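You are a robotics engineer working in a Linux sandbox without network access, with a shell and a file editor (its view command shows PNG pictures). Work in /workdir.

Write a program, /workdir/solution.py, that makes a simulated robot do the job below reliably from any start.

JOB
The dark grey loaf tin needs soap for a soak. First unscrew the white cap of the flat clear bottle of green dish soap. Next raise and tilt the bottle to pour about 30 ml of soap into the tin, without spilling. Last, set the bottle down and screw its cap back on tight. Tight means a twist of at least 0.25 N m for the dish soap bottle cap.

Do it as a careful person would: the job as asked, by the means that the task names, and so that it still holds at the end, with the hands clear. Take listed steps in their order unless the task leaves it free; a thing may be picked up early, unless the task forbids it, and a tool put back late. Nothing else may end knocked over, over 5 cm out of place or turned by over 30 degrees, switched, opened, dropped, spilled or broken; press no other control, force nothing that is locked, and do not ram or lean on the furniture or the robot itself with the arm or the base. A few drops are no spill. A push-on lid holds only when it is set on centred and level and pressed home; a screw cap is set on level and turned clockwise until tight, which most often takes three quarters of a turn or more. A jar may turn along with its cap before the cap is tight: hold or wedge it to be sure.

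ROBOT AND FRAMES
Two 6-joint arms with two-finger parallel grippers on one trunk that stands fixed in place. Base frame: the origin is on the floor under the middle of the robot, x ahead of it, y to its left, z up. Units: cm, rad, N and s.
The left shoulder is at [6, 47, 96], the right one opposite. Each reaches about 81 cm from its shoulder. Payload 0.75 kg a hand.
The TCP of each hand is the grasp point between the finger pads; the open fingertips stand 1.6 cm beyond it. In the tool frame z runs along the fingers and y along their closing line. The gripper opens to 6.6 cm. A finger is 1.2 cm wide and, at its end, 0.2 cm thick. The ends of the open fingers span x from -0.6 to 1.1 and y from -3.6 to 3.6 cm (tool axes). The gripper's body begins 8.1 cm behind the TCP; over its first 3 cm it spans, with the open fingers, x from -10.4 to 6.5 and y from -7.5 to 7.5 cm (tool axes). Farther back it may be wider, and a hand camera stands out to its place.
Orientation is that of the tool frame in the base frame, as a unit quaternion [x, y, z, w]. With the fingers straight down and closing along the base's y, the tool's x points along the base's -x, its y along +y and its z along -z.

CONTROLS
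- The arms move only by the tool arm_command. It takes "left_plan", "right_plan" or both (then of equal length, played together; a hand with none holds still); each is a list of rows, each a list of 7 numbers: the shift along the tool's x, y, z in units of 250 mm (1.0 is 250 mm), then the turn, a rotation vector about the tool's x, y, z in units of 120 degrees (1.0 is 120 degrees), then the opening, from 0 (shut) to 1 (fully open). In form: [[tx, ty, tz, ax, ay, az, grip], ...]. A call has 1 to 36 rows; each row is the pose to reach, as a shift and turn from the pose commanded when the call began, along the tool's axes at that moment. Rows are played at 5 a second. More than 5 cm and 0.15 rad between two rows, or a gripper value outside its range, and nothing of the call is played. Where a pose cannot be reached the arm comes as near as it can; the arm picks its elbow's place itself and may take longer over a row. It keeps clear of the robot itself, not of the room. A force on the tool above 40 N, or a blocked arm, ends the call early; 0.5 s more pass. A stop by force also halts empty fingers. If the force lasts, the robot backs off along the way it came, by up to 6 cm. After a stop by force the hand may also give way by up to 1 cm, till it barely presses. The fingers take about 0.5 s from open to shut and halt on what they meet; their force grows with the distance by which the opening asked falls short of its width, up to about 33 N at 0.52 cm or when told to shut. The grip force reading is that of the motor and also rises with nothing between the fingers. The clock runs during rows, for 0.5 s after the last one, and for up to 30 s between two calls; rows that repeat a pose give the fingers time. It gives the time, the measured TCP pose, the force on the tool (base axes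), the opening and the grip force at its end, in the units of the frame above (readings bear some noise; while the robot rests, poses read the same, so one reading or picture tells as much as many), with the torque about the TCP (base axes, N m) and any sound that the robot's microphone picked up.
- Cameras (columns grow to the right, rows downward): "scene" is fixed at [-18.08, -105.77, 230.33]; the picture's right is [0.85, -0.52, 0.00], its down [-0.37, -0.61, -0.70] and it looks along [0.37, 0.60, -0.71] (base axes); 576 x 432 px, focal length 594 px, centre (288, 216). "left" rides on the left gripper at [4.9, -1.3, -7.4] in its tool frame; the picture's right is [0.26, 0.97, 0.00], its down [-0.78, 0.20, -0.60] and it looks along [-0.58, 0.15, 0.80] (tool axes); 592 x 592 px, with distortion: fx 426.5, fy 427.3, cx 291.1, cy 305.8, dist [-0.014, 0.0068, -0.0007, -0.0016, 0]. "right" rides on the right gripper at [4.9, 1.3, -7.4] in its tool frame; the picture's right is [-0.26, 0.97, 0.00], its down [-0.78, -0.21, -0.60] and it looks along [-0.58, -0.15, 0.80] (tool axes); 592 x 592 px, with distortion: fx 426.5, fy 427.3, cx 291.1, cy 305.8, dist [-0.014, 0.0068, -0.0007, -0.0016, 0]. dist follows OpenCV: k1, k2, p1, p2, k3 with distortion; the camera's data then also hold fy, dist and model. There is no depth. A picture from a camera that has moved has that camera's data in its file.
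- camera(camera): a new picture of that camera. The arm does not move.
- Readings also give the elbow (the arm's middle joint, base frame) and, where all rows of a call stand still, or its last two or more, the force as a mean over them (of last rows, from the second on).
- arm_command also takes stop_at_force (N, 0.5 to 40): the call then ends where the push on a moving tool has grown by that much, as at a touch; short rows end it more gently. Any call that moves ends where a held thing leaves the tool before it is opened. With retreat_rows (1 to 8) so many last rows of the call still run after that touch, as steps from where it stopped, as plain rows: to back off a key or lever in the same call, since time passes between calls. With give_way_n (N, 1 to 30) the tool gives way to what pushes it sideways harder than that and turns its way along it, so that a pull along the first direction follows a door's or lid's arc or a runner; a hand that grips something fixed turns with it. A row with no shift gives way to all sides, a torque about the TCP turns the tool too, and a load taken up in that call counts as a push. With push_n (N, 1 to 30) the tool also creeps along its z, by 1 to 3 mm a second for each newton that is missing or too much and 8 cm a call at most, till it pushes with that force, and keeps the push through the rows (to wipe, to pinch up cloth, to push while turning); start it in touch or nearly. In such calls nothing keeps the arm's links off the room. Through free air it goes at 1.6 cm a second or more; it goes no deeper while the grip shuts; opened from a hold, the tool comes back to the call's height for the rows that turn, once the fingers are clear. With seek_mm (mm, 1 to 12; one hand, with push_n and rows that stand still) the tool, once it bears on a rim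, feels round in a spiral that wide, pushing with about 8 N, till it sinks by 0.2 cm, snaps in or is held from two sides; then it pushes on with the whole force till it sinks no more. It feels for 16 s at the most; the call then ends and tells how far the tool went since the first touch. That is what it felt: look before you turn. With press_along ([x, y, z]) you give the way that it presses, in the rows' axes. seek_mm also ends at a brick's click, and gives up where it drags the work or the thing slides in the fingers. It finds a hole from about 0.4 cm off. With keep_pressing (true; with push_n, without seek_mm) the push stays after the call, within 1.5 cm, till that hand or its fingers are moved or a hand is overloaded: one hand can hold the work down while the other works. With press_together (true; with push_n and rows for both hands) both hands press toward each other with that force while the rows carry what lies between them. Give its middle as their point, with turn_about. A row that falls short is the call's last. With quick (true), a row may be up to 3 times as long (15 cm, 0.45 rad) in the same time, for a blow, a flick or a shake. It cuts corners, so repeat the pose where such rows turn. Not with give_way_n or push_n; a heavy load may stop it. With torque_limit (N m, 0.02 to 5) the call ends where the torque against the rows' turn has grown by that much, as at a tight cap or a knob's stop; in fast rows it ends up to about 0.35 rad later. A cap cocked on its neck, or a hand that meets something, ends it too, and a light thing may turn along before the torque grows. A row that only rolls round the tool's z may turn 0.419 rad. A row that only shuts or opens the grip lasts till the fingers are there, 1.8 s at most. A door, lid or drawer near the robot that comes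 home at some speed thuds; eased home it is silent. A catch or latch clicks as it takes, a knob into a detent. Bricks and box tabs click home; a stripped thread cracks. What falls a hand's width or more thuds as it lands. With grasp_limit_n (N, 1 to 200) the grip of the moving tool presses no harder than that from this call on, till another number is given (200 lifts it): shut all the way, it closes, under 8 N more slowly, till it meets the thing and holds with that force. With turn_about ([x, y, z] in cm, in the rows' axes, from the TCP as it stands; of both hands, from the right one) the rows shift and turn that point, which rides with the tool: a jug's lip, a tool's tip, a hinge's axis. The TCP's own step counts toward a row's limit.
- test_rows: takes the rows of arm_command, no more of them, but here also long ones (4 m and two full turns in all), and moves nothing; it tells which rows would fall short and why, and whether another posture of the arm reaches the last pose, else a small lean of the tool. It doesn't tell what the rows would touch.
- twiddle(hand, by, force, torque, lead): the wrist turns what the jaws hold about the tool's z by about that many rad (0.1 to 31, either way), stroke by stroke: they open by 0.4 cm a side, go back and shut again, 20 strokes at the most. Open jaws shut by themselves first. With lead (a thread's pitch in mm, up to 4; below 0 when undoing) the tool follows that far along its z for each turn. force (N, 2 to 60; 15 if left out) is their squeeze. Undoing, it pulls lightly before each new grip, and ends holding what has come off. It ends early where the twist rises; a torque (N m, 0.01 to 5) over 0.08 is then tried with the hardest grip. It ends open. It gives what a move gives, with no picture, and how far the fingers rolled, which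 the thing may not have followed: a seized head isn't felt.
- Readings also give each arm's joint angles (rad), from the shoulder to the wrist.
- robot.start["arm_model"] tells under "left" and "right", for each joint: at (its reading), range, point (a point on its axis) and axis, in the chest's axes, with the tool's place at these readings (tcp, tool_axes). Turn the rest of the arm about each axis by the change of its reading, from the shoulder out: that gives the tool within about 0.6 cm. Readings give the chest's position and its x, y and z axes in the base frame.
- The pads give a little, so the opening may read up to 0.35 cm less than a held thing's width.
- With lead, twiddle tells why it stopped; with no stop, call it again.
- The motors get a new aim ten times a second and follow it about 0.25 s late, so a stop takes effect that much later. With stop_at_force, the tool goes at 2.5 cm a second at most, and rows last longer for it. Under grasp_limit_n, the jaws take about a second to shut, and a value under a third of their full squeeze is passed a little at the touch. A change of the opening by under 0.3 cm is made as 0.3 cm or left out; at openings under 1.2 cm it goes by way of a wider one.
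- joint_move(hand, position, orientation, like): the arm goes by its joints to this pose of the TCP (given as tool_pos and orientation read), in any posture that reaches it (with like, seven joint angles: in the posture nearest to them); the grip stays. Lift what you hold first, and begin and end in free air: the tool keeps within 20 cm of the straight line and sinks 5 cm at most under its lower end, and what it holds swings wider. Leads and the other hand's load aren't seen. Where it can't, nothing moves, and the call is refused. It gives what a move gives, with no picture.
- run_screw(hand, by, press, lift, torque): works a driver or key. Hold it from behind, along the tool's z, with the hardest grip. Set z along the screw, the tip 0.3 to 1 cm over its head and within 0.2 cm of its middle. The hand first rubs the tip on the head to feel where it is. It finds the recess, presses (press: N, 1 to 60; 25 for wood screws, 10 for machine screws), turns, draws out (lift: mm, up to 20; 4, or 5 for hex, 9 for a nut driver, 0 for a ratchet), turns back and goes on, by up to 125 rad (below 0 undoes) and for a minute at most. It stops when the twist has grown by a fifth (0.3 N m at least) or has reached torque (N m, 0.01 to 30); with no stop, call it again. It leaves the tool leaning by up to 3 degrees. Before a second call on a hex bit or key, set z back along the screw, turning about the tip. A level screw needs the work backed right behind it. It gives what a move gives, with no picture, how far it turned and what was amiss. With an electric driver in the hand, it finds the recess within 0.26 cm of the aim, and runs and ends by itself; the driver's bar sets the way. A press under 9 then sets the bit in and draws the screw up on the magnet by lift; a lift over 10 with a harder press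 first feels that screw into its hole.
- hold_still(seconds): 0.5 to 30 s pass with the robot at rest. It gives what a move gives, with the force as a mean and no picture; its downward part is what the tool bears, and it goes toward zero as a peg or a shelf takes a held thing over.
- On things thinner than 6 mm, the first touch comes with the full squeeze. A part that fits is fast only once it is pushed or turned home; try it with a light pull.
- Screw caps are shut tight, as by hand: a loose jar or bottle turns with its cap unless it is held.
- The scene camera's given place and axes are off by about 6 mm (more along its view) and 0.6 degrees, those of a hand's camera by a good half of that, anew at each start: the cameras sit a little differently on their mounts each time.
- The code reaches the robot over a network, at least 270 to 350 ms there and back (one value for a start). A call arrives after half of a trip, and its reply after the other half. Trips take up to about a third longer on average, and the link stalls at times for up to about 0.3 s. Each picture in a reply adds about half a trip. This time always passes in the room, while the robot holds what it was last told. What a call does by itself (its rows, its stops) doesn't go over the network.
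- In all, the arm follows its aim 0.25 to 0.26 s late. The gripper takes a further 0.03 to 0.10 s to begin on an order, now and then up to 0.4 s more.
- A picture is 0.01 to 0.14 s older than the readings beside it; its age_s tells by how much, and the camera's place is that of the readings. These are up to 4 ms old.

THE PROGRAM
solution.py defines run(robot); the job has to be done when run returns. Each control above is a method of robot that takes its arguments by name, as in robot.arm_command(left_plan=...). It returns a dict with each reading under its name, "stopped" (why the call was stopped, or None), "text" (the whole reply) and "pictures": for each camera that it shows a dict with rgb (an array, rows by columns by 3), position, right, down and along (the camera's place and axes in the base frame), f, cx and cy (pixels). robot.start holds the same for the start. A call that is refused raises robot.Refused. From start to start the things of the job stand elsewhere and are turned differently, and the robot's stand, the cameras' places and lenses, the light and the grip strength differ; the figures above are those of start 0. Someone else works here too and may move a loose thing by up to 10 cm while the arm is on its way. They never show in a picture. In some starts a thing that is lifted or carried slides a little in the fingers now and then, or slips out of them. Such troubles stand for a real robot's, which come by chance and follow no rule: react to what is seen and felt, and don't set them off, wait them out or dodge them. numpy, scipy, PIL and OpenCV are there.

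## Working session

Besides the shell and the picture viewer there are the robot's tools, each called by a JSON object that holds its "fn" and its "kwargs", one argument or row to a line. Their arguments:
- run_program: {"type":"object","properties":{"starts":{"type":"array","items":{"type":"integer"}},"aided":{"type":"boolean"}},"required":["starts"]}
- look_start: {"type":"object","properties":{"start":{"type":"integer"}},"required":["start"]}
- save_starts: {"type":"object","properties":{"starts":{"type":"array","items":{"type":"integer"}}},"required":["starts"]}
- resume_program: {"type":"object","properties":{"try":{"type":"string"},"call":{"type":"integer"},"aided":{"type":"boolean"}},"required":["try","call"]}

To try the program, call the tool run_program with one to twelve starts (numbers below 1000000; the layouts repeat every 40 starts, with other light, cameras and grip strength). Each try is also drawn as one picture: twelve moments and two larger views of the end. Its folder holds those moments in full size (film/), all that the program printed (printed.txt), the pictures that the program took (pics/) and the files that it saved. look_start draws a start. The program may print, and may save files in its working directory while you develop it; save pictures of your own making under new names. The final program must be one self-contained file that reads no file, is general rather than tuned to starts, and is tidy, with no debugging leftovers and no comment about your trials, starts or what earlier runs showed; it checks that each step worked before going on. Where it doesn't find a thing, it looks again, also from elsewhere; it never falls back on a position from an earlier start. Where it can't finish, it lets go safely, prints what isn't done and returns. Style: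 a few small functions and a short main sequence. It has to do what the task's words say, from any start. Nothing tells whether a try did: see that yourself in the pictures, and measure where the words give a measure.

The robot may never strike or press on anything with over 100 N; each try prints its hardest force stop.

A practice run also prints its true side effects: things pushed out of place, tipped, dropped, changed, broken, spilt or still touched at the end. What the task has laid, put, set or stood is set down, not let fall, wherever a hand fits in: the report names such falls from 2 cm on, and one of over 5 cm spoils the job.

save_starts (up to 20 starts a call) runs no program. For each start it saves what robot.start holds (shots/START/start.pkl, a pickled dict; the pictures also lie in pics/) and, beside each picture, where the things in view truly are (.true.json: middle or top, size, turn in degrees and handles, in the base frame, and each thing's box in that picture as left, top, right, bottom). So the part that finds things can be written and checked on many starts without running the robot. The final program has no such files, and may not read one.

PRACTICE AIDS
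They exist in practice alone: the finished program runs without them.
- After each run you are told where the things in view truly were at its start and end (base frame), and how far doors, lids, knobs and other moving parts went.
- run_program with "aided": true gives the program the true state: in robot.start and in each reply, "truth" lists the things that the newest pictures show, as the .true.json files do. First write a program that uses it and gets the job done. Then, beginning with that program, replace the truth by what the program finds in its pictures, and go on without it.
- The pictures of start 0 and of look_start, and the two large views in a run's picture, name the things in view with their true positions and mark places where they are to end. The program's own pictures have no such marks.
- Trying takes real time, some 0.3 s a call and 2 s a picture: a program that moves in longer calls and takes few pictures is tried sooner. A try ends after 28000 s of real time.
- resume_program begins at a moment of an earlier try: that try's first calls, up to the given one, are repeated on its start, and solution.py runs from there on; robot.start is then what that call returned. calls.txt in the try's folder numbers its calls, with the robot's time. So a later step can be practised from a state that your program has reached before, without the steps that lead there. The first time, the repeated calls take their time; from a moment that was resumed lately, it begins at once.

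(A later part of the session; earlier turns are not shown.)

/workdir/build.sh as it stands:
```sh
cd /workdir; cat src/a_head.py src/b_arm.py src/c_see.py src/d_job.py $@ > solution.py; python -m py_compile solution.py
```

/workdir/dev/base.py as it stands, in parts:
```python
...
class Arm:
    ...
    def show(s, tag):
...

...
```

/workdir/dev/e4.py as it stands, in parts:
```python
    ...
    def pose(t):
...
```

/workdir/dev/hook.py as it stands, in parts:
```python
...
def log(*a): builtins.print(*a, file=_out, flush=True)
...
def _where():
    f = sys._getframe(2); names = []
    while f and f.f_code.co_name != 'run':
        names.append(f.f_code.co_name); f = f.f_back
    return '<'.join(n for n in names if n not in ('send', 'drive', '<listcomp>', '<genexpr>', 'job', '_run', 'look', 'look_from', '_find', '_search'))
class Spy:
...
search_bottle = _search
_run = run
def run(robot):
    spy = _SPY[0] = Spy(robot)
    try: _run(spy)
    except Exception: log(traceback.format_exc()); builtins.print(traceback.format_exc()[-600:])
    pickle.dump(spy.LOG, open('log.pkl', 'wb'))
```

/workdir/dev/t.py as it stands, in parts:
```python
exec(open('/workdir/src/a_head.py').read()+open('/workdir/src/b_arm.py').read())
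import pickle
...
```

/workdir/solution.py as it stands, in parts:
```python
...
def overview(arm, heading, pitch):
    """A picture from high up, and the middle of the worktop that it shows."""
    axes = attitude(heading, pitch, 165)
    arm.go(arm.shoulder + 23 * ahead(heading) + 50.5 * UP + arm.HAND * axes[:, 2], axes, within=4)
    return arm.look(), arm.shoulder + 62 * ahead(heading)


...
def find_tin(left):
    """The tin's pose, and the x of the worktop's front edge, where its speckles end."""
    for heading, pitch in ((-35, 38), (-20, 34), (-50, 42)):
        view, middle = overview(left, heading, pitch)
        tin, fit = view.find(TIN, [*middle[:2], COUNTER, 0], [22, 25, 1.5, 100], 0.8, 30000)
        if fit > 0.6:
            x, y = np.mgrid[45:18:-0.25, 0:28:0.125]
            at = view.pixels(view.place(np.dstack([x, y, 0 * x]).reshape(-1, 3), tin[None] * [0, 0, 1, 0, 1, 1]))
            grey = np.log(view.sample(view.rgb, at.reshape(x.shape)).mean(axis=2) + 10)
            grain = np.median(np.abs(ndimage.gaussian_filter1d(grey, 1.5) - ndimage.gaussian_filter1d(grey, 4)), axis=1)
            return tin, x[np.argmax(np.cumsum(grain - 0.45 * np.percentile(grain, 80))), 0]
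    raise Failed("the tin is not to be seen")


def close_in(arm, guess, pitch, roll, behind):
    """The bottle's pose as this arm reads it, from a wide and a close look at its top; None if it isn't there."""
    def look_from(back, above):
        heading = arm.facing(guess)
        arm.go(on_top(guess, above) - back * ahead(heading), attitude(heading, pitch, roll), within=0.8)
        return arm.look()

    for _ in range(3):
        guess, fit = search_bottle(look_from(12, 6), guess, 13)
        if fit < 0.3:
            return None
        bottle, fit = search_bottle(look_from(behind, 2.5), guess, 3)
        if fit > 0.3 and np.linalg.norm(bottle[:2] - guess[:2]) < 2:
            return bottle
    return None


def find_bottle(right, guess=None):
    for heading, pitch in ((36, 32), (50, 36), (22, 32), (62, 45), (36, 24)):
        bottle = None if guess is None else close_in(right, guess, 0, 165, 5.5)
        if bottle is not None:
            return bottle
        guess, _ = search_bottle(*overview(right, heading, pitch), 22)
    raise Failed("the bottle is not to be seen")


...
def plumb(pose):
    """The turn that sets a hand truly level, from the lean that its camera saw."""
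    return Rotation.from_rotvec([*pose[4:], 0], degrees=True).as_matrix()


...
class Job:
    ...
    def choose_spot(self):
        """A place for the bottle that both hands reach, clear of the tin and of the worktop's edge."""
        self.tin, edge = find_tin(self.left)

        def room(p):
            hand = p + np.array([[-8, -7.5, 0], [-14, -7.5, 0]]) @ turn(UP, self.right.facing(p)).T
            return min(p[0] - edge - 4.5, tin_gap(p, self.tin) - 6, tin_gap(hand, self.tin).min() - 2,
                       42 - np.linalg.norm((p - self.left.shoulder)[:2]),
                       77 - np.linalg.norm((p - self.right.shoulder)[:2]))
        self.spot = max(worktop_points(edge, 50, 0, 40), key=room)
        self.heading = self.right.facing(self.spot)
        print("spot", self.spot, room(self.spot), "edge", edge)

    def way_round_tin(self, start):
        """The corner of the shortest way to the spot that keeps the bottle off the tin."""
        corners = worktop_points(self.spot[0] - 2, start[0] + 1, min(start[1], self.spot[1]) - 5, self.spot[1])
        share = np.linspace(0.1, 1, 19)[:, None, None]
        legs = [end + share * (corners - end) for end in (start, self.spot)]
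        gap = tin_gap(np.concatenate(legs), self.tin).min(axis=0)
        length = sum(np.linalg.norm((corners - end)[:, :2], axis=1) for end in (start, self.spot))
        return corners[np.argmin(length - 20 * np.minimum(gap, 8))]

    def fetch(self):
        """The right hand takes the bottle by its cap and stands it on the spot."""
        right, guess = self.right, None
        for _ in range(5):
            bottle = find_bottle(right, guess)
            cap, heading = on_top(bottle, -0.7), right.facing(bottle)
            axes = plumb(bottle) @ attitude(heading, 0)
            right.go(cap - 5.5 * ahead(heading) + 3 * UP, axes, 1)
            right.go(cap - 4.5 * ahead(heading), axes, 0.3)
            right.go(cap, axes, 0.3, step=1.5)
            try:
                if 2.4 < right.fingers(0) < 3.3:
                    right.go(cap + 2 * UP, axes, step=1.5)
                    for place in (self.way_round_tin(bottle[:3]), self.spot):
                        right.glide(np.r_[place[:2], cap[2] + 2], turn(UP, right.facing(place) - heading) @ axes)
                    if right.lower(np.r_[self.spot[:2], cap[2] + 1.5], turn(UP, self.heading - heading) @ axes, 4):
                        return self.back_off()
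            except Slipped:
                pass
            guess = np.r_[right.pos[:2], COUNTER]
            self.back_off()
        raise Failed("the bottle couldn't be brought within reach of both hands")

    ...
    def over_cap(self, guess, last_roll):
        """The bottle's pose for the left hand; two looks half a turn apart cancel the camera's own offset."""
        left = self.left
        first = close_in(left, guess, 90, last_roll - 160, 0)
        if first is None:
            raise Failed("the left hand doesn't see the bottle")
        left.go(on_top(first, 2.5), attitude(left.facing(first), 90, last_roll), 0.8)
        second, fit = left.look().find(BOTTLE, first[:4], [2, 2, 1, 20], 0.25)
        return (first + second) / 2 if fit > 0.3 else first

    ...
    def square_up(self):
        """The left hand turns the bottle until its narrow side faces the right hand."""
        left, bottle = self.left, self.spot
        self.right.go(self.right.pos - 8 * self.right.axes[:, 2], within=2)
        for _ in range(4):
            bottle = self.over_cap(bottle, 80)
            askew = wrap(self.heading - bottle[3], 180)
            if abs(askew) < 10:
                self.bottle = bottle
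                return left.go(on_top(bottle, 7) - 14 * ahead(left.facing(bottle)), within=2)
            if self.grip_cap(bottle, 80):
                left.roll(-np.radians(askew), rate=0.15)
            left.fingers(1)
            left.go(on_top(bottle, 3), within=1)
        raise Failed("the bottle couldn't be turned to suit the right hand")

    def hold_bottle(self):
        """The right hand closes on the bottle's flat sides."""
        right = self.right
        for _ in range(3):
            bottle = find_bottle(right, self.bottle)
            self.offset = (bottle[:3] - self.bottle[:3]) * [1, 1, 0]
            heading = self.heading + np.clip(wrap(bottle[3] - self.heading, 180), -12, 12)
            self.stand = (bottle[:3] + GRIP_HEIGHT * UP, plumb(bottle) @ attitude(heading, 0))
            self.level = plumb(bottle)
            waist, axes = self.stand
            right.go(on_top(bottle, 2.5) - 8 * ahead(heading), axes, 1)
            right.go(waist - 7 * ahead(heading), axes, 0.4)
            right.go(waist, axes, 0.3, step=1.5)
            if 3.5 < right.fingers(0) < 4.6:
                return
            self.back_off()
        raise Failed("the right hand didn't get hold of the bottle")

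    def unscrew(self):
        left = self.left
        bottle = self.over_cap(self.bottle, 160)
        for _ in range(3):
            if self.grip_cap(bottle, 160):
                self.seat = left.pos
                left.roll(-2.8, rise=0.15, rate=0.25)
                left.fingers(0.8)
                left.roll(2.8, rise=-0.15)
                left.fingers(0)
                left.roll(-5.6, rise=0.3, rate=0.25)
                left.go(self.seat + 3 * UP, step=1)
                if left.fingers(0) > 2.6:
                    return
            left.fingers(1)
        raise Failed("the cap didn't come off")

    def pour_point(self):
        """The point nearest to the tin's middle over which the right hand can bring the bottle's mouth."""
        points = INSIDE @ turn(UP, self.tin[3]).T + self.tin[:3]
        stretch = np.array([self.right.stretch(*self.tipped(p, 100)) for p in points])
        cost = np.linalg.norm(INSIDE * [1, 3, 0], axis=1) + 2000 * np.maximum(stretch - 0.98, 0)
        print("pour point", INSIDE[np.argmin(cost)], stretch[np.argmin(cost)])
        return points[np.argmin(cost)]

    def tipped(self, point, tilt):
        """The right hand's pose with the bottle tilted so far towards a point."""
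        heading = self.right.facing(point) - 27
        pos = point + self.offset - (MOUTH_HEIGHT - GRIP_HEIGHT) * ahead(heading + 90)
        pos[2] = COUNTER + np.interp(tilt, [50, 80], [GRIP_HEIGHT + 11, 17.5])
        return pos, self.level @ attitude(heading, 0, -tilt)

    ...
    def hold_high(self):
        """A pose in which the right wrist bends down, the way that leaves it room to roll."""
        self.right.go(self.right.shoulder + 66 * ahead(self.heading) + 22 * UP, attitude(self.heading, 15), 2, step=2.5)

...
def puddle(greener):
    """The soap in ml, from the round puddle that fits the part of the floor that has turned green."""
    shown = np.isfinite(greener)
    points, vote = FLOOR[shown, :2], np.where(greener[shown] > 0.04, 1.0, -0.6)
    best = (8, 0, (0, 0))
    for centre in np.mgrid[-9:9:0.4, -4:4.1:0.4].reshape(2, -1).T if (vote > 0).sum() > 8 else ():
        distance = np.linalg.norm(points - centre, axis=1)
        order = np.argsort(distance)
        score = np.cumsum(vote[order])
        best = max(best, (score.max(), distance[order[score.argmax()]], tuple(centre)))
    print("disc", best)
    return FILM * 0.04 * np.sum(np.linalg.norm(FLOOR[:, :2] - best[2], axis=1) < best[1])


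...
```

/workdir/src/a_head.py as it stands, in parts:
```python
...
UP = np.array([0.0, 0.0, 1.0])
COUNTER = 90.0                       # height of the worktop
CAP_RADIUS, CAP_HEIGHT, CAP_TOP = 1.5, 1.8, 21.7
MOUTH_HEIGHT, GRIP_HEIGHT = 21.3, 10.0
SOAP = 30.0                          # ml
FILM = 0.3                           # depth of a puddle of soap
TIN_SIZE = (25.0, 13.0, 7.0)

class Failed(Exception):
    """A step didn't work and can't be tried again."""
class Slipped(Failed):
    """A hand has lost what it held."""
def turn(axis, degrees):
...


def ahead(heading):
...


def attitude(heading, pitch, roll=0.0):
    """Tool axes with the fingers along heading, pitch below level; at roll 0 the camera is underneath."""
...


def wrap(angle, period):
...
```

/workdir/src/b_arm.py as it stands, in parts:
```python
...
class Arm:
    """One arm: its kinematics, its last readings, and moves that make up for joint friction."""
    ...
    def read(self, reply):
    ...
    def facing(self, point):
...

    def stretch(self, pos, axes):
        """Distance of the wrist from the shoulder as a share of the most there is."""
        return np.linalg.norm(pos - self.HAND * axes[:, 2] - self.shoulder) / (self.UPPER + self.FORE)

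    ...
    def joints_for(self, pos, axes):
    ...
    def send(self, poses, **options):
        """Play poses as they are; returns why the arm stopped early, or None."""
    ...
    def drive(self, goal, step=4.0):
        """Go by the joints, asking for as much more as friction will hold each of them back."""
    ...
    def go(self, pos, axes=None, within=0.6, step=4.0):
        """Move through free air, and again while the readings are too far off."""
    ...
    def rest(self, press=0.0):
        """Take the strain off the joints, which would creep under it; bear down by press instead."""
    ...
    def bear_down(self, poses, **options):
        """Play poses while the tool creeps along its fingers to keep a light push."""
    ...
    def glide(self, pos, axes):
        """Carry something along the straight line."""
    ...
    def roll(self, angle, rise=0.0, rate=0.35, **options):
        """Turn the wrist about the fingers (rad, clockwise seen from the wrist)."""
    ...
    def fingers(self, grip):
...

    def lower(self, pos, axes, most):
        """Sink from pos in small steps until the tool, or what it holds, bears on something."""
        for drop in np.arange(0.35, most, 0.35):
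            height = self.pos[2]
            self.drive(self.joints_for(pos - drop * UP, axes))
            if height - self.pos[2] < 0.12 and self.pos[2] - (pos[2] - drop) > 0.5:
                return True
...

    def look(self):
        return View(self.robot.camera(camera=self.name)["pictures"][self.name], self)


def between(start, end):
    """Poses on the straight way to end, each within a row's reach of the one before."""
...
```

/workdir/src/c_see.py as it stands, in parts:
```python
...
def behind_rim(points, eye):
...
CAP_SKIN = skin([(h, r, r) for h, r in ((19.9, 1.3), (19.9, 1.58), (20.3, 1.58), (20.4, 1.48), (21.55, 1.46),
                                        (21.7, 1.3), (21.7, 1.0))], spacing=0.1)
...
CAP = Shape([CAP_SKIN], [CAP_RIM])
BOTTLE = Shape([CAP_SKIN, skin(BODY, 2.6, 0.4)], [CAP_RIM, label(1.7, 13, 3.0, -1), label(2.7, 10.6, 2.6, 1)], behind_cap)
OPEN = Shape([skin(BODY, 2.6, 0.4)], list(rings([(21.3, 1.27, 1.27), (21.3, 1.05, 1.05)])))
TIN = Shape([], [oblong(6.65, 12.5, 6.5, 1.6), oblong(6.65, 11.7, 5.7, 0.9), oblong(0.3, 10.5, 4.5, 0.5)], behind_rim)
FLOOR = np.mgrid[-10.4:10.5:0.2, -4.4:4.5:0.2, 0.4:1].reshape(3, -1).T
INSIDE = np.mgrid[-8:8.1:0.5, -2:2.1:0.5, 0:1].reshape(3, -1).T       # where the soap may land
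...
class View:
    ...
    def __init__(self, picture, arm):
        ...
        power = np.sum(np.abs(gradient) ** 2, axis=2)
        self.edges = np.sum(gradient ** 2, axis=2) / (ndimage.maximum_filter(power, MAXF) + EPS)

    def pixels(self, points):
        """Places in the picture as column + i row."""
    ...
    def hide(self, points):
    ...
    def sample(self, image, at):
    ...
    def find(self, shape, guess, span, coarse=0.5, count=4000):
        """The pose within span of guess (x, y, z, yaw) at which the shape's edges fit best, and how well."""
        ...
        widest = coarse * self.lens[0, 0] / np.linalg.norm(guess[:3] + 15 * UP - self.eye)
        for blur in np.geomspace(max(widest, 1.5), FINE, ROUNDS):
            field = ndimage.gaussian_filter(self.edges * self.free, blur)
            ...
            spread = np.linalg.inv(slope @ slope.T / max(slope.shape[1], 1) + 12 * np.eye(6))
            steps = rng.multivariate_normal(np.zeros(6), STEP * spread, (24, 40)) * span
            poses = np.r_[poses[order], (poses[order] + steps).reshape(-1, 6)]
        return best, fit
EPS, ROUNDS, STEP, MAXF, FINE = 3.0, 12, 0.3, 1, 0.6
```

View /tmp/m.png

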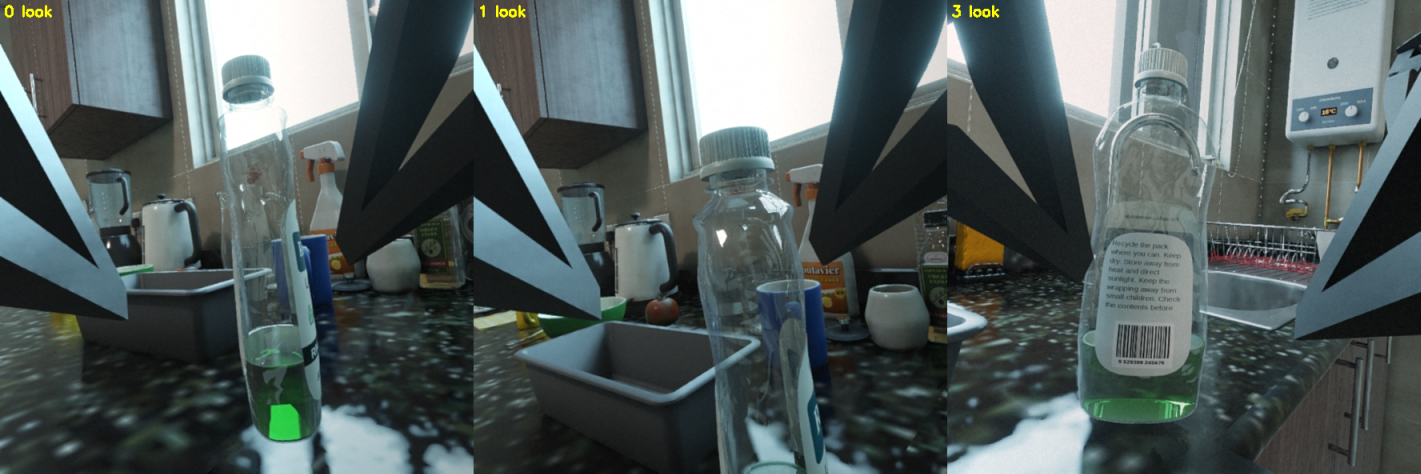

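```bash
cd /workdir && cp -r src src_v1 && python - <<'E'
s=open('src/c_see.py').read()
s=s.replace("(ndimage.maximum_filter(power, MAXF) + EPS)","(power + 3)").replace("FINE, ROUNDS)","0.6, 12)").replace("STEP * spread","0.3 * spread")
s=s[:s.index("EPS, ROUNDS")]
open('src/c_see.py','w').write(s)
s=open('src/b_arm.py').read()
a=s.index("    def lower(self"); b=s.index("    def look(self")
s=s[:a]+'''    def lower(self, pos, axes):
        """Sink to pos, and on until what the hand holds bears on something."""
        self.drive(self.joints_for(pos, axes), step=0.6)
        for _ in range(6):
            height = self.pos[2]
            self.send([(self.aim[0] - drop * UP, self.aim[1]) for drop in (0.3, 0.6, 0.9)])
            if height - self.pos[2] < 0.3:
                return
        raise Failed(f"what the {self.name} hand holds found no footing")

    def stir(self, radius):
        """Lead the fingertips round a small circle from the wrist, which has the least friction, bearing down."""
        pos, axes = self.aim
        leans = [turn(ahead(way), np.degrees(radius / self.HAND)) @ axes for way in range(0, 361, 36)]
        self.bear_down([(pos + self.HAND * (lean - axes)[:, 2], lean) for lean in leans + [axes]])

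'''+s[b:]
open('src/b_arm.py','w').write(s)
E
cat > src/d_job.py <<'E'


# ---------------------------------------------------------------- finding things

def overview(arm, heading, pitch):
    """A picture from high up, and the middle of the worktop that it shows."""
    axes = attitude(heading, pitch, 165)
    pos = arm.shoulder + 23 * ahead(heading) + 50.5 * UP + arm.HAND * axes[:, 2]
    if np.linalg.norm(arm.pos - pos) > 4:
        arm.go(pos, axes, within=4)
    return arm.look(), arm.shoulder + 62 * ahead(heading)


def search_bottle(view, middle, reach):
    return max((view.find(BOTTLE, [*middle[:2], COUNTER, yaw], [reach, reach, 1.5, 30], 0.3, 2000 + 500 * reach)
                for yaw in range(0, 360, 45)), key=lambda found: found[1])


def find_tin(left):
    """The tin's pose, and the x of the worktop's front edge, where its speckles end."""
    for heading, pitch in ((-35, 38), (-20, 34), (-50, 42), (-35, 38)):
        view, middle = overview(left, heading, pitch)
        tin, fit = view.find(TIN, [*middle[:2], COUNTER, 0], [22, 25, 1.5, 100], 0.8, 30000)
        if fit > 0.6:
            x, y = np.mgrid[45:18:-0.25, 0:28:0.125]
            at = view.pixels(view.place(np.dstack([x, y, 0 * x]).reshape(-1, 3), tin[None] * [0, 0, 1, 0, 1, 1]))
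            grey = np.log(view.sample(view.rgb, at.reshape(x.shape)).mean(axis=2) + 10)
            grain = np.median(np.abs(ndimage.gaussian_filter1d(grey, 1.5) - ndimage.gaussian_filter1d(grey, 4)), axis=1)
            return tin, x[np.argmax(np.cumsum(grain - 0.45 * np.percentile(grain, 80))), 0]
    raise Failed("the tin is not to be seen")


def close_in(arm, guess, pitch, roll, behind):
    """The bottle's pose as this arm reads it, from a wide and a close look at its top; None if it isn't there."""
    def look_from(back, above):
        heading = arm.facing(guess)
        arm.go(on_top(guess, above) - back * ahead(heading), attitude(heading, pitch, roll), within=0.8)
        return arm.look()

    for _ in range(3):
        guess, fit = search_bottle(look_from(12, 6), guess, 13)
        if fit < 0.3:
            return None
        bottle, fit = search_bottle(look_from(behind, 2.5), guess, 3)
        if fit > 0.3 and np.linalg.norm(bottle[:2] - guess[:2]) < 2:
            return bottle
    return None


def find_bottle(right, guess=None):
    for heading, pitch in ((36, 32), (50, 36), (22, 32), (62, 45), (36, 24)):
        bottle = None if guess is None else close_in(right, guess, 0, 165, 5.5)
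        if bottle is not None:
            return bottle
        guess, _ = search_bottle(*overview(right, heading, pitch), 22)
    raise Failed("the bottle is not to be seen")


def floor_colour(view, tin):
    """How green each point of the tin's floor looks; nan where it doesn't show."""
    at = view.pixels(view.place(FLOOR, tin[None])[0])
    red, green, blue = view.sample(cv2.GaussianBlur(view.rgb, (0, 0), 1.5), at).T
    shown = view.sample(view.free, at) & ~behind_rim(FLOOR, turn(UP, -tin[3]) @ (view.eye - tin[:3]))
    return np.where(shown, (2 * green - red - blue) / (red + green + blue + 30), np.nan)


def puddle(greener):
    """The soap in ml, from the round puddle that fits the part of the floor that has turned green."""
    shown = np.isfinite(greener)
    points, vote = FLOOR[shown, :2], np.where(greener[shown] > 0.04, 1.0, -0.6)
    best = (8, 0, (0, 0))
    for centre in np.mgrid[-9:9:0.4, -4:4.1:0.4].reshape(2, -1).T if (vote > 0).sum() > 8 else ():
        distance = np.linalg.norm(points - centre, axis=1)
        order = np.argsort(distance)
        score = np.cumsum(vote[order])
        best = max(best, (score.max(), distance[order[score.argmax()]], tuple(centre)))
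    puddle.best = best
    return FILM * 0.04 * np.sum(np.linalg.norm(FLOOR[:, :2] - best[2], axis=1) < best[1])


def on_top(bottle, above=0.0):
    return bottle[:3] + (CAP_TOP + above) * UP


def plumb(pose):
    """The turn that sets a hand truly level, from the lean that its camera saw."""
    return Rotation.from_rotvec([*pose[4:], 0], degrees=True).as_matrix()


def on_tin(points, tin):
    return np.asarray(points) @ turn(UP, tin[3]).T + tin[:3]


def tin_gap(points, tin):
    beyond = np.abs((points - tin[:3]) @ turn(UP, tin[3]))[..., :2] - np.array(TIN_SIZE[:2]) / 2
    return np.linalg.norm(np.maximum(beyond, 0), axis=-1) + np.minimum(beyond.max(axis=-1), 0)


def worktop_points(x_from, x_to, y_from, y_to):
    return np.mgrid[x_from:x_to:0.5, y_from:y_to:0.5, COUNTER:COUNTER + 1].reshape(3, -1).T


# ---------------------------------------------------------------- the job

class Job:
    def __init__(self, robot):
        self.robot, self.left, self.right = robot, Arm(robot, "left"), Arm(robot, "right")
        self.cap_off = self.lifted = False

    # Getting ready

    def pull_tin(self):
        """The left hand draws the tin nearer by its rim if the bottle's mouth wouldn't get well over it."""
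        left = self.left
        for _ in range(3):
            tin, _ = find_tin(left)
            short = self.right.distance(on_tin(INSIDE, tin)).min() - POUR_REACH
            if short < 0:
                return
            sides = on_tin([[12.1, 0, 6.2], [0, 6.1, 6.2], [-12.1, 0, 6.2], [0, -6.1, 6.2]], tin)
            side = np.argmin(left.distance(sides))
            rim, heading = sides[side], left.facing(sides[side])
            axes = attitude(heading, 80, wrap(heading - tin[3] - 90 * (side + 1), 180))
            shift = -(short + 2.5) * ahead(self.right.facing(tin))
            left.go(rim + 6 * UP, axes, 1)
            left.go(rim, axes, 0.5, step=1.5)
            if left.fingers(0) > 0.15:
                left.glide(rim + shift, axes)
            left.fingers(1)
            left.go(left.pos + 7 * UP, within=2)

    def choose_spot(self):
        """A place for the bottle that both hands reach, clear of the tin and of the worktop's edge."""
        self.tin, edge = find_tin(self.left)

        def room(p):
            hand = p + np.array([[-8, -7.5, 0], [-14, -7.5, 0]]) @ turn(UP, self.right.facing(p)).T
            return min(p[0] - edge - 4.5, tin_gap(p, self.tin) - 6, tin_gap(hand, self.tin).min() - 2,
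                       42 - self.left.distance(p), 77 - self.right.distance(p))
        self.spot = max(worktop_points(edge, 50, 0, 40), key=room)
        self.heading = self.right.facing(self.spot)
        self.room = room(self.spot), edge

    def way_round_tin(self, start):
        """The corner of the shortest way to the spot that keeps the bottle off the tin."""
        corners = worktop_points(self.spot[0] - 2, max(start[0], self.spot[0]) + 1,
                                 min(start[1], self.spot[1]) - 5, self.spot[1])
        share = np.linspace(0.1, 1, 19)[:, None, None]
        legs = [end + share * (corners - end) for end in (start, self.spot)]
        gap = tin_gap(np.concatenate(legs), self.tin).min(axis=0)
        length = sum(np.linalg.norm((corners - end)[:, :2], axis=1) for end in (start, self.spot))
        return corners[np.argmin(length - 20 * np.minimum(gap, 8))]

    def fetch(self):
        """The right hand takes the bottle by its cap and stands it where both hands reach it."""
        right, guess = self.right, None
        for _ in range(6):
            bottle = find_bottle(right, guess)
            cap, heading = on_top(bottle, -0.7), right.facing(bottle)
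            axes = plumb(bottle) @ attitude(heading, 0)
            right.go(cap - 5.5 * ahead(heading) + 3 * UP, axes, 1)
            right.go(cap - 4.5 * ahead(heading), axes, 0.3)
            right.go(cap, axes, 0.3, step=1.5)
            try:
                if 2.4 < right.fingers(0) < 3.3:
                    right.rest()
                    self.choose_spot()
                    right.go(cap + 1.8 * UP, axes, step=1.5)
                    for place in (self.way_round_tin(bottle[:3]), self.spot):
                        right.glide(np.r_[place[:2], cap[2] + 1.8], turn(UP, right.facing(place) - heading) @ axes)
                    right.lower(np.r_[self.spot[:2], cap[2]], turn(UP, self.heading - heading) @ axes)
                    return self.back_off()
            except Slipped:
                pass
            guess = np.r_[right.pos[:2], COUNTER]
            self.back_off()
        raise Failed("the bottle couldn't be brought within reach of both hands")

    def back_off(self):
        self.right.rest()
        self.right.fingers(1)
        self.right.go(self.right.pos - 7 * self.right.axes[:, 2], within=1.5, step=2)

    def park(self):
        """The left hand waits above the height of the bottle and out of its way."""
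        left = self.left
        heading = left.facing(self.spot) + 15
        left.go(left.shoulder + 21 * ahead(heading) + 24 * UP, attitude(heading, 90), within=3)

    def over_cap(self, guess, last_roll):
        """The bottle's pose for the left hand; two looks half a turn apart cancel the camera's own offset."""
        left = self.left
        first = close_in(left, guess, 90, last_roll - 160, 0)
        if first is None:
            raise Failed("the left hand doesn't see the bottle")
        left.go(on_top(first, 2.5), attitude(left.facing(first), 90, last_roll), 0.8)
        second, fit = left.look().find(BOTTLE, first[:4], [2, 2, 1, 20], 0.25)
        return (first + second) / 2 if fit > 0.3 else first

    def grip_cap(self, bottle, roll):
        left = self.left
        self.upright = plumb(bottle) @ attitude(left.facing(bottle), 90)
        axes = self.upright @ turn(UP, roll)
        left.go(on_top(bottle, 2.5), axes, 0.4)
        left.go(on_top(bottle, 0.25), axes, 0.15, step=1.5)
        left.rest()
        return 2.6 < left.fingers(0) < 3.3

    def square_up(self):
        """The left hand turns the bottle until its narrow side faces the right hand."""
        left, bottle = self.left, self.spot
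        self.right.go(self.right.pos - 8 * self.right.axes[:, 2], within=2)
        self.park()
        for _ in range(4):
            bottle = self.over_cap(bottle, 80)
            askew = wrap(self.heading - bottle[3], 180)
            if abs(askew) < 10:
                self.bottle = bottle
                return self.park()
            if self.grip_cap(bottle, 80):
                left.roll(-np.radians(askew), rate=0.15)
            left.fingers(1)
            left.go(on_top(bottle, 3), within=1)
        raise Failed("the bottle couldn't be turned to suit the right hand")

    def hold_bottle(self):
        right = self.right
        for _ in range(3):
            bottle = find_bottle(right, self.bottle)
            self.offset, self.level = (bottle[:3] - self.bottle[:3]) * [1, 1, 0], plumb(bottle)
            heading = self.heading + np.clip(wrap(bottle[3] - self.heading, 180), -12, 12)
            waist, axes = self.stand = bottle[:3] + GRIP_HEIGHT * UP, self.level @ attitude(heading, 0)
            right.go(on_top(bottle, 2.5) - 8 * ahead(heading), axes, 1)
            right.go(waist - 7 * ahead(heading), axes, 0.4)
            if self.grip_waist():
                return
            self.back_off()
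        raise Failed("the right hand didn't get hold of the bottle")

    def grip_waist(self):
        """The right hand closes on the bottle's flat sides and holds it down on the worktop."""
        right = self.right
        right.fingers(1)
        right.go(*self.stand, 0.3, step=1.5)
        held = 3.5 < right.fingers(0) < 4.6
        right.rest(1.5 * held)
        return held

    # Opening

    def unscrew(self):
        left, right = self.left, self.right
        for _ in range(3):
            if self.grip_cap(self.over_cap(self.bottle, 160), 160):
                self.seat, standing = left.pos, self.right_height()
                left.roll(-2.8, rise=0.3, rate=0.25)
                left.fingers(0.8)
                left.roll(2.8)
                left.fingers(0)
                left.roll(-5.6, rise=0.4, rate=0.25)
                left.go(self.seat + 2 * UP, step=1, within=3)
                if left.fingers(0) > 2.6 and left.pos[2] - self.seat[2] - (self.right_height() - standing) > 1.2:
                    self.cap_off = True
                    left.go(self.seat + 4 * UP, within=1, step=2)
                    return self.park()
                left.go(self.seat + 0.5 * UP, step=1)
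            left.fingers(1)
            left.go(left.pos + 4 * UP, within=1)
        raise Failed("the cap didn't come off")

    def right_height(self):
        self.right.read(self.robot.hold_still(seconds=0.5))
        return self.right.pos[2]

    # Pouring

    def tipped(self, point, tilt):
        """The right hand's pose with the bottle tilted so far towards a point."""
        heading = self.right.facing(point) - 27
        pos = point + self.offset - (MOUTH_HEIGHT - GRIP_HEIGHT) * ahead(heading + 90)
        pos[2] = COUNTER + np.interp(tilt, [30, 60], [GRIP_HEIGHT + 11, 18])
        return pos, self.level @ attitude(heading, 0, -tilt)

    def pour_point(self):
        """The point nearest to the tin's middle over which the right hand can bring the bottle's mouth."""
        points = on_tin(INSIDE, self.tin)
        stretch = np.array([self.right.stretch(*self.tipped(p, 0)) for p in points])
        if stretch.min() > 0.998:
            raise Failed("the tin stands out of reach")
        self.inside = INSIDE[np.argmin(np.linalg.norm(INSIDE * [1, 3, 0], axis=1) + 2000 * np.maximum(stretch - 0.985, 0))]
        return on_tin(self.inside, self.tin)

    def hold_high(self):
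        """A pose in which the right wrist bends down, the way that leaves it room to roll."""
        self.right.go(self.right.shoulder + 66 * ahead(self.heading) + 22 * UP, attitude(self.heading, 15), 2, step=2.5)

    def raise_bottle(self):
        right, (waist, axes) = self.right, self.stand
        for _ in range(3):
            try:
                self.lifted = True
                right.go(waist + 1.5 * UP, axes, step=1.5)
                right.go(waist + 8 * UP, axes, within=1.5, step=2)
                return self.hold_high()
            except Slipped:
                self.lifted = False
                if not self.grip_waist():
                    break
        raise Failed("the bottle slipped out of the right hand")

    def watch_tin(self):
        """The left hand, cap and all, looks down into the tin past its fingers; gives the picture."""
        left, axes = self.left, attitude(-58, 66)
        across = axes.T @ ahead(self.tin[3])
        axes = axes @ turn(UP, wrap(np.degrees(np.arctan2(across[1], across[0])) - 15, 180) - 60)
        for distance in range(37, 20, -2):
            pos = self.tin[:3] - axes @ (distance * np.array([-0.19, 0.05, 1]) + [3.5, -0.9, 0])
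            if left.stretch(pos, axes) < 0.97:
                break
        left.go(pos, axes, within=2)
        left.rest()
        return left.look()

    def aim_mouth(self):
        """Bring the bottle's mouth over the tin, where it stands now; gives the colour of the dry floor."""
        right = self.right
        right.go(*self.tipped(self.pour_point(), 0), within=1, step=2.5)
        right.go(*self.tipped(self.pour_point(), 30), within=1)
        for _ in range(4):
            right.go(*self.tipped(self.pour_point(), 60), within=0.5, step=2)
            right.rest()
            view = self.watch_tin()
            tin, fit = view.find(TIN, self.tin[:4], [12, 12, 1.5, 40], 0.6, 20000)
            if fit < 0.45:
                self.tin, _ = find_tin(self.left)
                continue
            moved, self.tin = np.linalg.norm(tin[:2] - self.tin[:2]), tin
            if moved < 0.7:
                return floor_colour(view, tin)
        raise Failed("the bottle couldn't be aimed at the tin")

    def pour(self):
        """Tilt by small steps until soap runs, and back when the puddle is about to have its size."""
        right, dry, tilt, soap = self.right, self.aim_mouth(), 60, 0
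        while tilt < 125:
            before, soap = soap, puddle(floor_colour(self.left.look(), self.tin) - dry)
            if soap + 1.2 * (soap - before) > SOAP:
                break
            step = 3 if tilt < 80 else 1.5 if soap < 2 else 0.5
            if soap - before < 1.5:
                tilt += step
                right.roll(-np.radians(step), rate=0.03)
            else:
                self.robot.hold_still(seconds=0.5)
            self.tilt = tilt
        right.roll(np.radians(tilt - 60), rate=0.12)
        self.robot.hold_still(seconds=3)
        soap = puddle(floor_colour(self.left.look(), self.tin) - dry)
        if abs(soap - SOAP) > 8:
            raise Failed(f"about {soap:.0f} ml went into the tin")

    # Closing

    def set_down(self):
        right, (waist, axes) = self.right, self.stand
        self.park()
        right.go(right.pos + (COUNTER + GRIP_HEIGHT + 11 - right.pos[2]) * UP, within=1.5)
        right.go(right.pos, self.level @ attitude(np.degrees(np.arctan2(*right.axes[1::-1, 2])), 0), within=1.5)
        self.hold_high()
        right.go(waist + 8 * UP, axes, 1, step=2.5)
        right.go(waist + 3 * UP, axes, 0.4, step=2)
        right.lower(waist + 0.5 * UP, axes)
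        right.rest()
        self.lifted = False
        if not self.grip_waist():
            raise Failed("the right hand didn't get hold of the open bottle")

    def over_neck(self, axes):
        """Where the left hand has to be for the cap to sit tight, from a picture of both cap and neck."""
        left, out = self.left, ahead(self.left.facing(self.seat))
        for back, above in ((3, 3), (4, 4.5), (2.2, 3.5)):
            left.go(self.seat + above * UP - back * out, axes, 0.5)
            view = left.look()
            cap, cap_fit = view.find(CAP, [*(left.pos - (CAP_TOP + 0.25) * UP), 0], [1, 1, 1, 0], 0.1)
            view.hide(view.place(CAP_SKIN[0].reshape(-1, 3), cap[None])[0])
            neck, neck_fit = view.find(OPEN, [*self.seat[:2], COUNTER, self.heading], [2, 2, 1, 15], 0.2)
            if cap_fit > 0.5 and neck_fit > 0.3:
                return left.pos + np.diff(view.place(np.array([MOUTH_HEIGHT * UP]), np.array([cap, neck])), axis=0)[0, 0]
        return self.seat

    def seat_cap(self):
        """Set the cap on the neck, and feel round with it until it sinks over the rim."""
        left, axes = self.left, self.upright @ turn(UP, -160)
        left.go(self.seat + 7 * UP - 8 * ahead(left.facing(self.seat)), axes, within=2)
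        for _ in range(4):
            goal = self.goal = self.over_neck(axes)
            left.go(goal + 3 * UP, axes, 0.3)
            left.go(goal + 2 * UP, axes, 0.12, step=1)
            left.bear_down([left.aim] * 10)
            for radius in (0.25, 0.4, 0.55, 0.7, 0.85, 1.0, None):
                if left.opening < 2.5:
                    raise Slipped("the cap is lost")
                if left.pos[2] < goal[2] + 0.85:
                    self.cap_off = False
                    return
                if radius:
                    left.stir(radius)
            left.go(goal + 3.5 * UP, axes, 1, step=1)
        raise Failed("the cap didn't go onto the neck")

    def tighten(self):
        """Turn clockwise, stroke by stroke, until the twist has risen twice in a row."""
        left, stops, turned = self.left, 0, 0
        for _ in range(7):
            before = left.joints[6]
            stopped = left.roll(before + 2.8, rise=-0.15, rate=0.15, torque_limit=0.33)
            turned += before - left.joints[6]
            stops = stops + 1 if stopped and "torque" in stopped else 0
            left.rest()
            if stops > 1 and before - left.joints[6] < 0.6:
                if turned < 3:
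                    raise Failed("the cap jams on its thread")
                return
            left.fingers(0.8)
            left.roll(left.joints[6])
            left.fingers(0)
        raise Failed("the cap doesn't get tight")

    def let_go(self):
        left, right = self.left, self.right
        left.fingers(1)
        left.go(left.pos + 3.5 * UP, within=1)
        self.park()
        self.back_off()
        right.go(right.pos - 8 * right.axes[:, 2] + 4 * UP, within=2)


def run(robot):
    job = Job(robot)
    job.pull_tin()
    job.fetch()
    job.square_up()
    job.hold_bottle()
    job.unscrew()
    job.raise_bottle()
    job.pour()
    job.set_down()
    job.seat_cap()
    job.tighten()
    job.let_go()
E
python - <<'E'
s=open('/workdir/src/b_arm.py').read()
s=s.replace('''    def stretch(self''','''    def distance(self, points):
        return np.linalg.norm((points - self.shoulder)[..., :2], axis=-1)

    def stretch(self''')
open('/workdir/src/b_arm.py','w').write(s)
s=open('/workdir/src/a_head.py').read()
s=s.replace('''TIN_SIZE =''','''POUR_REACH = 79.0                    # of the bottle's mouth from the right shoulder, with some to spare
TIN_SIZE =''')
open('/workdir/src/a_head.py','w').write(s)
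E
```

```text
(no output)
```

```bash
cd /workdir && python - <<'E'
s=open('src/d_job.py').read()
def rep(a,b):
    global s
    assert s.count(a)==1,(a,s.count(a)); s=s.replace(a,b)
rep('''    pos = arm.shoulder + 23 * ahead(heading) + 50.5 * UP + arm.HAND * axes[:, 2]
    if np.linalg.norm(arm.pos - pos) > 4:
        arm.go(pos, axes, within=4)
''','''    arm.go(arm.shoulder + 23 * ahead(heading) + 50.5 * UP + arm.HAND * axes[:, 2], axes, within=4)
''')
rep("[GRIP_HEIGHT + 11, 18])","[GRIP_HEIGHT + 11, 18.5])")
rep('''        right.go(right.pos + (COUNTER + GRIP_HEIGHT + 11 - right.pos[2]) * UP, within=1.5)
        right.go(right.pos, self.level @ attitude(np.degrees(np.arctan2(*right.axes[1::-1, 2])), 0), within=1.5)
''','''        for tilt in (30, 0):
            right.go(*self.tipped(self.pour_point(), tilt), within=1.5)
''')
rep('''                if left.pos[2] < goal[2] + 0.85:
                    self.cap_off = False
                    return
''','''                if -0.5 < left.pos[2] - goal[2] < 0.85:
                    self.cap_off = False
                    return
''')
rep('''        if abs(soap - SOAP) > 8:
            raise Failed(f"about {soap:.0f} ml went into the tin")
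''','''        self.soap = soap
''')
open('src/d_job.py','w').write(s)
h=open('dev/hook.py').read()
h=h.replace("_run = run\n",'''_puddle0 = puddle
def puddle(g):
    v = _puddle0(g); b = puddle.best; log(f'   SOAP {v:.1f} r{b[1]:.2f} c{np.array(b[2])} score{b[0]:.0f} shown{np.isfinite(g).mean():.2f}'); return v
def _after(name, *attrs):
    f = getattr(Job, name, None)
    def g(self, *a, **k):
        r = f(self, *a, **k); log('   NOTE', name, *[f'{t}={getattr(self, t, None)}' for t in attrs], r if r is not None else ''); return r
    if f: setattr(Job, name, g)
_after('choose_spot', 'spot', 'room'); _after('over_neck', 'seat'); _after('pour', 'soap', 'tilt', 'inside'); _after('hold_bottle', 'offset')
def side_view(robot):
    right = Arm(robot, 'right'); right.read(robot.hold_still(seconds=.5))
    b = np.array(robot.T['dish soap bottle']['centre']); h = right.facing(b); R = attitude(h + 9, 36, -12)
    for d, z in ((22, 108), (18, 99)):
        pos = np.array([b[0], b[1], z]) - d * ahead(h) - R @ [4.9, 1.3, -7.4]
        if z > 100:
            right.read(robot.joint_move(hand='right', position=pos.tolist(), orientation=Rotation.from_matrix(R).as_quat().tolist())); right.aim = (pos, R)
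        else: right.send(between(right.aim, (pos, R)))
    right.look()
_run = run
''').replace("try: _run(spy)","try:\n        _run(spy)\n        if 'SIDE' in globals(): side_view(spy)")
h=h.replace("'_find', '_search'))","'_find', '_search', 'g', 'attempt'))")
open('dev/hook.py','w').write(h)
open('dev/side.py','w').write("\nSIDE = 1\n")
open('dev/side0.py','w').write("\nSIDE = 1\ndef run(robot): pass\n")
E
sh build.sh dev/side0.py dev/hook.py
```

```text
(no output)
```

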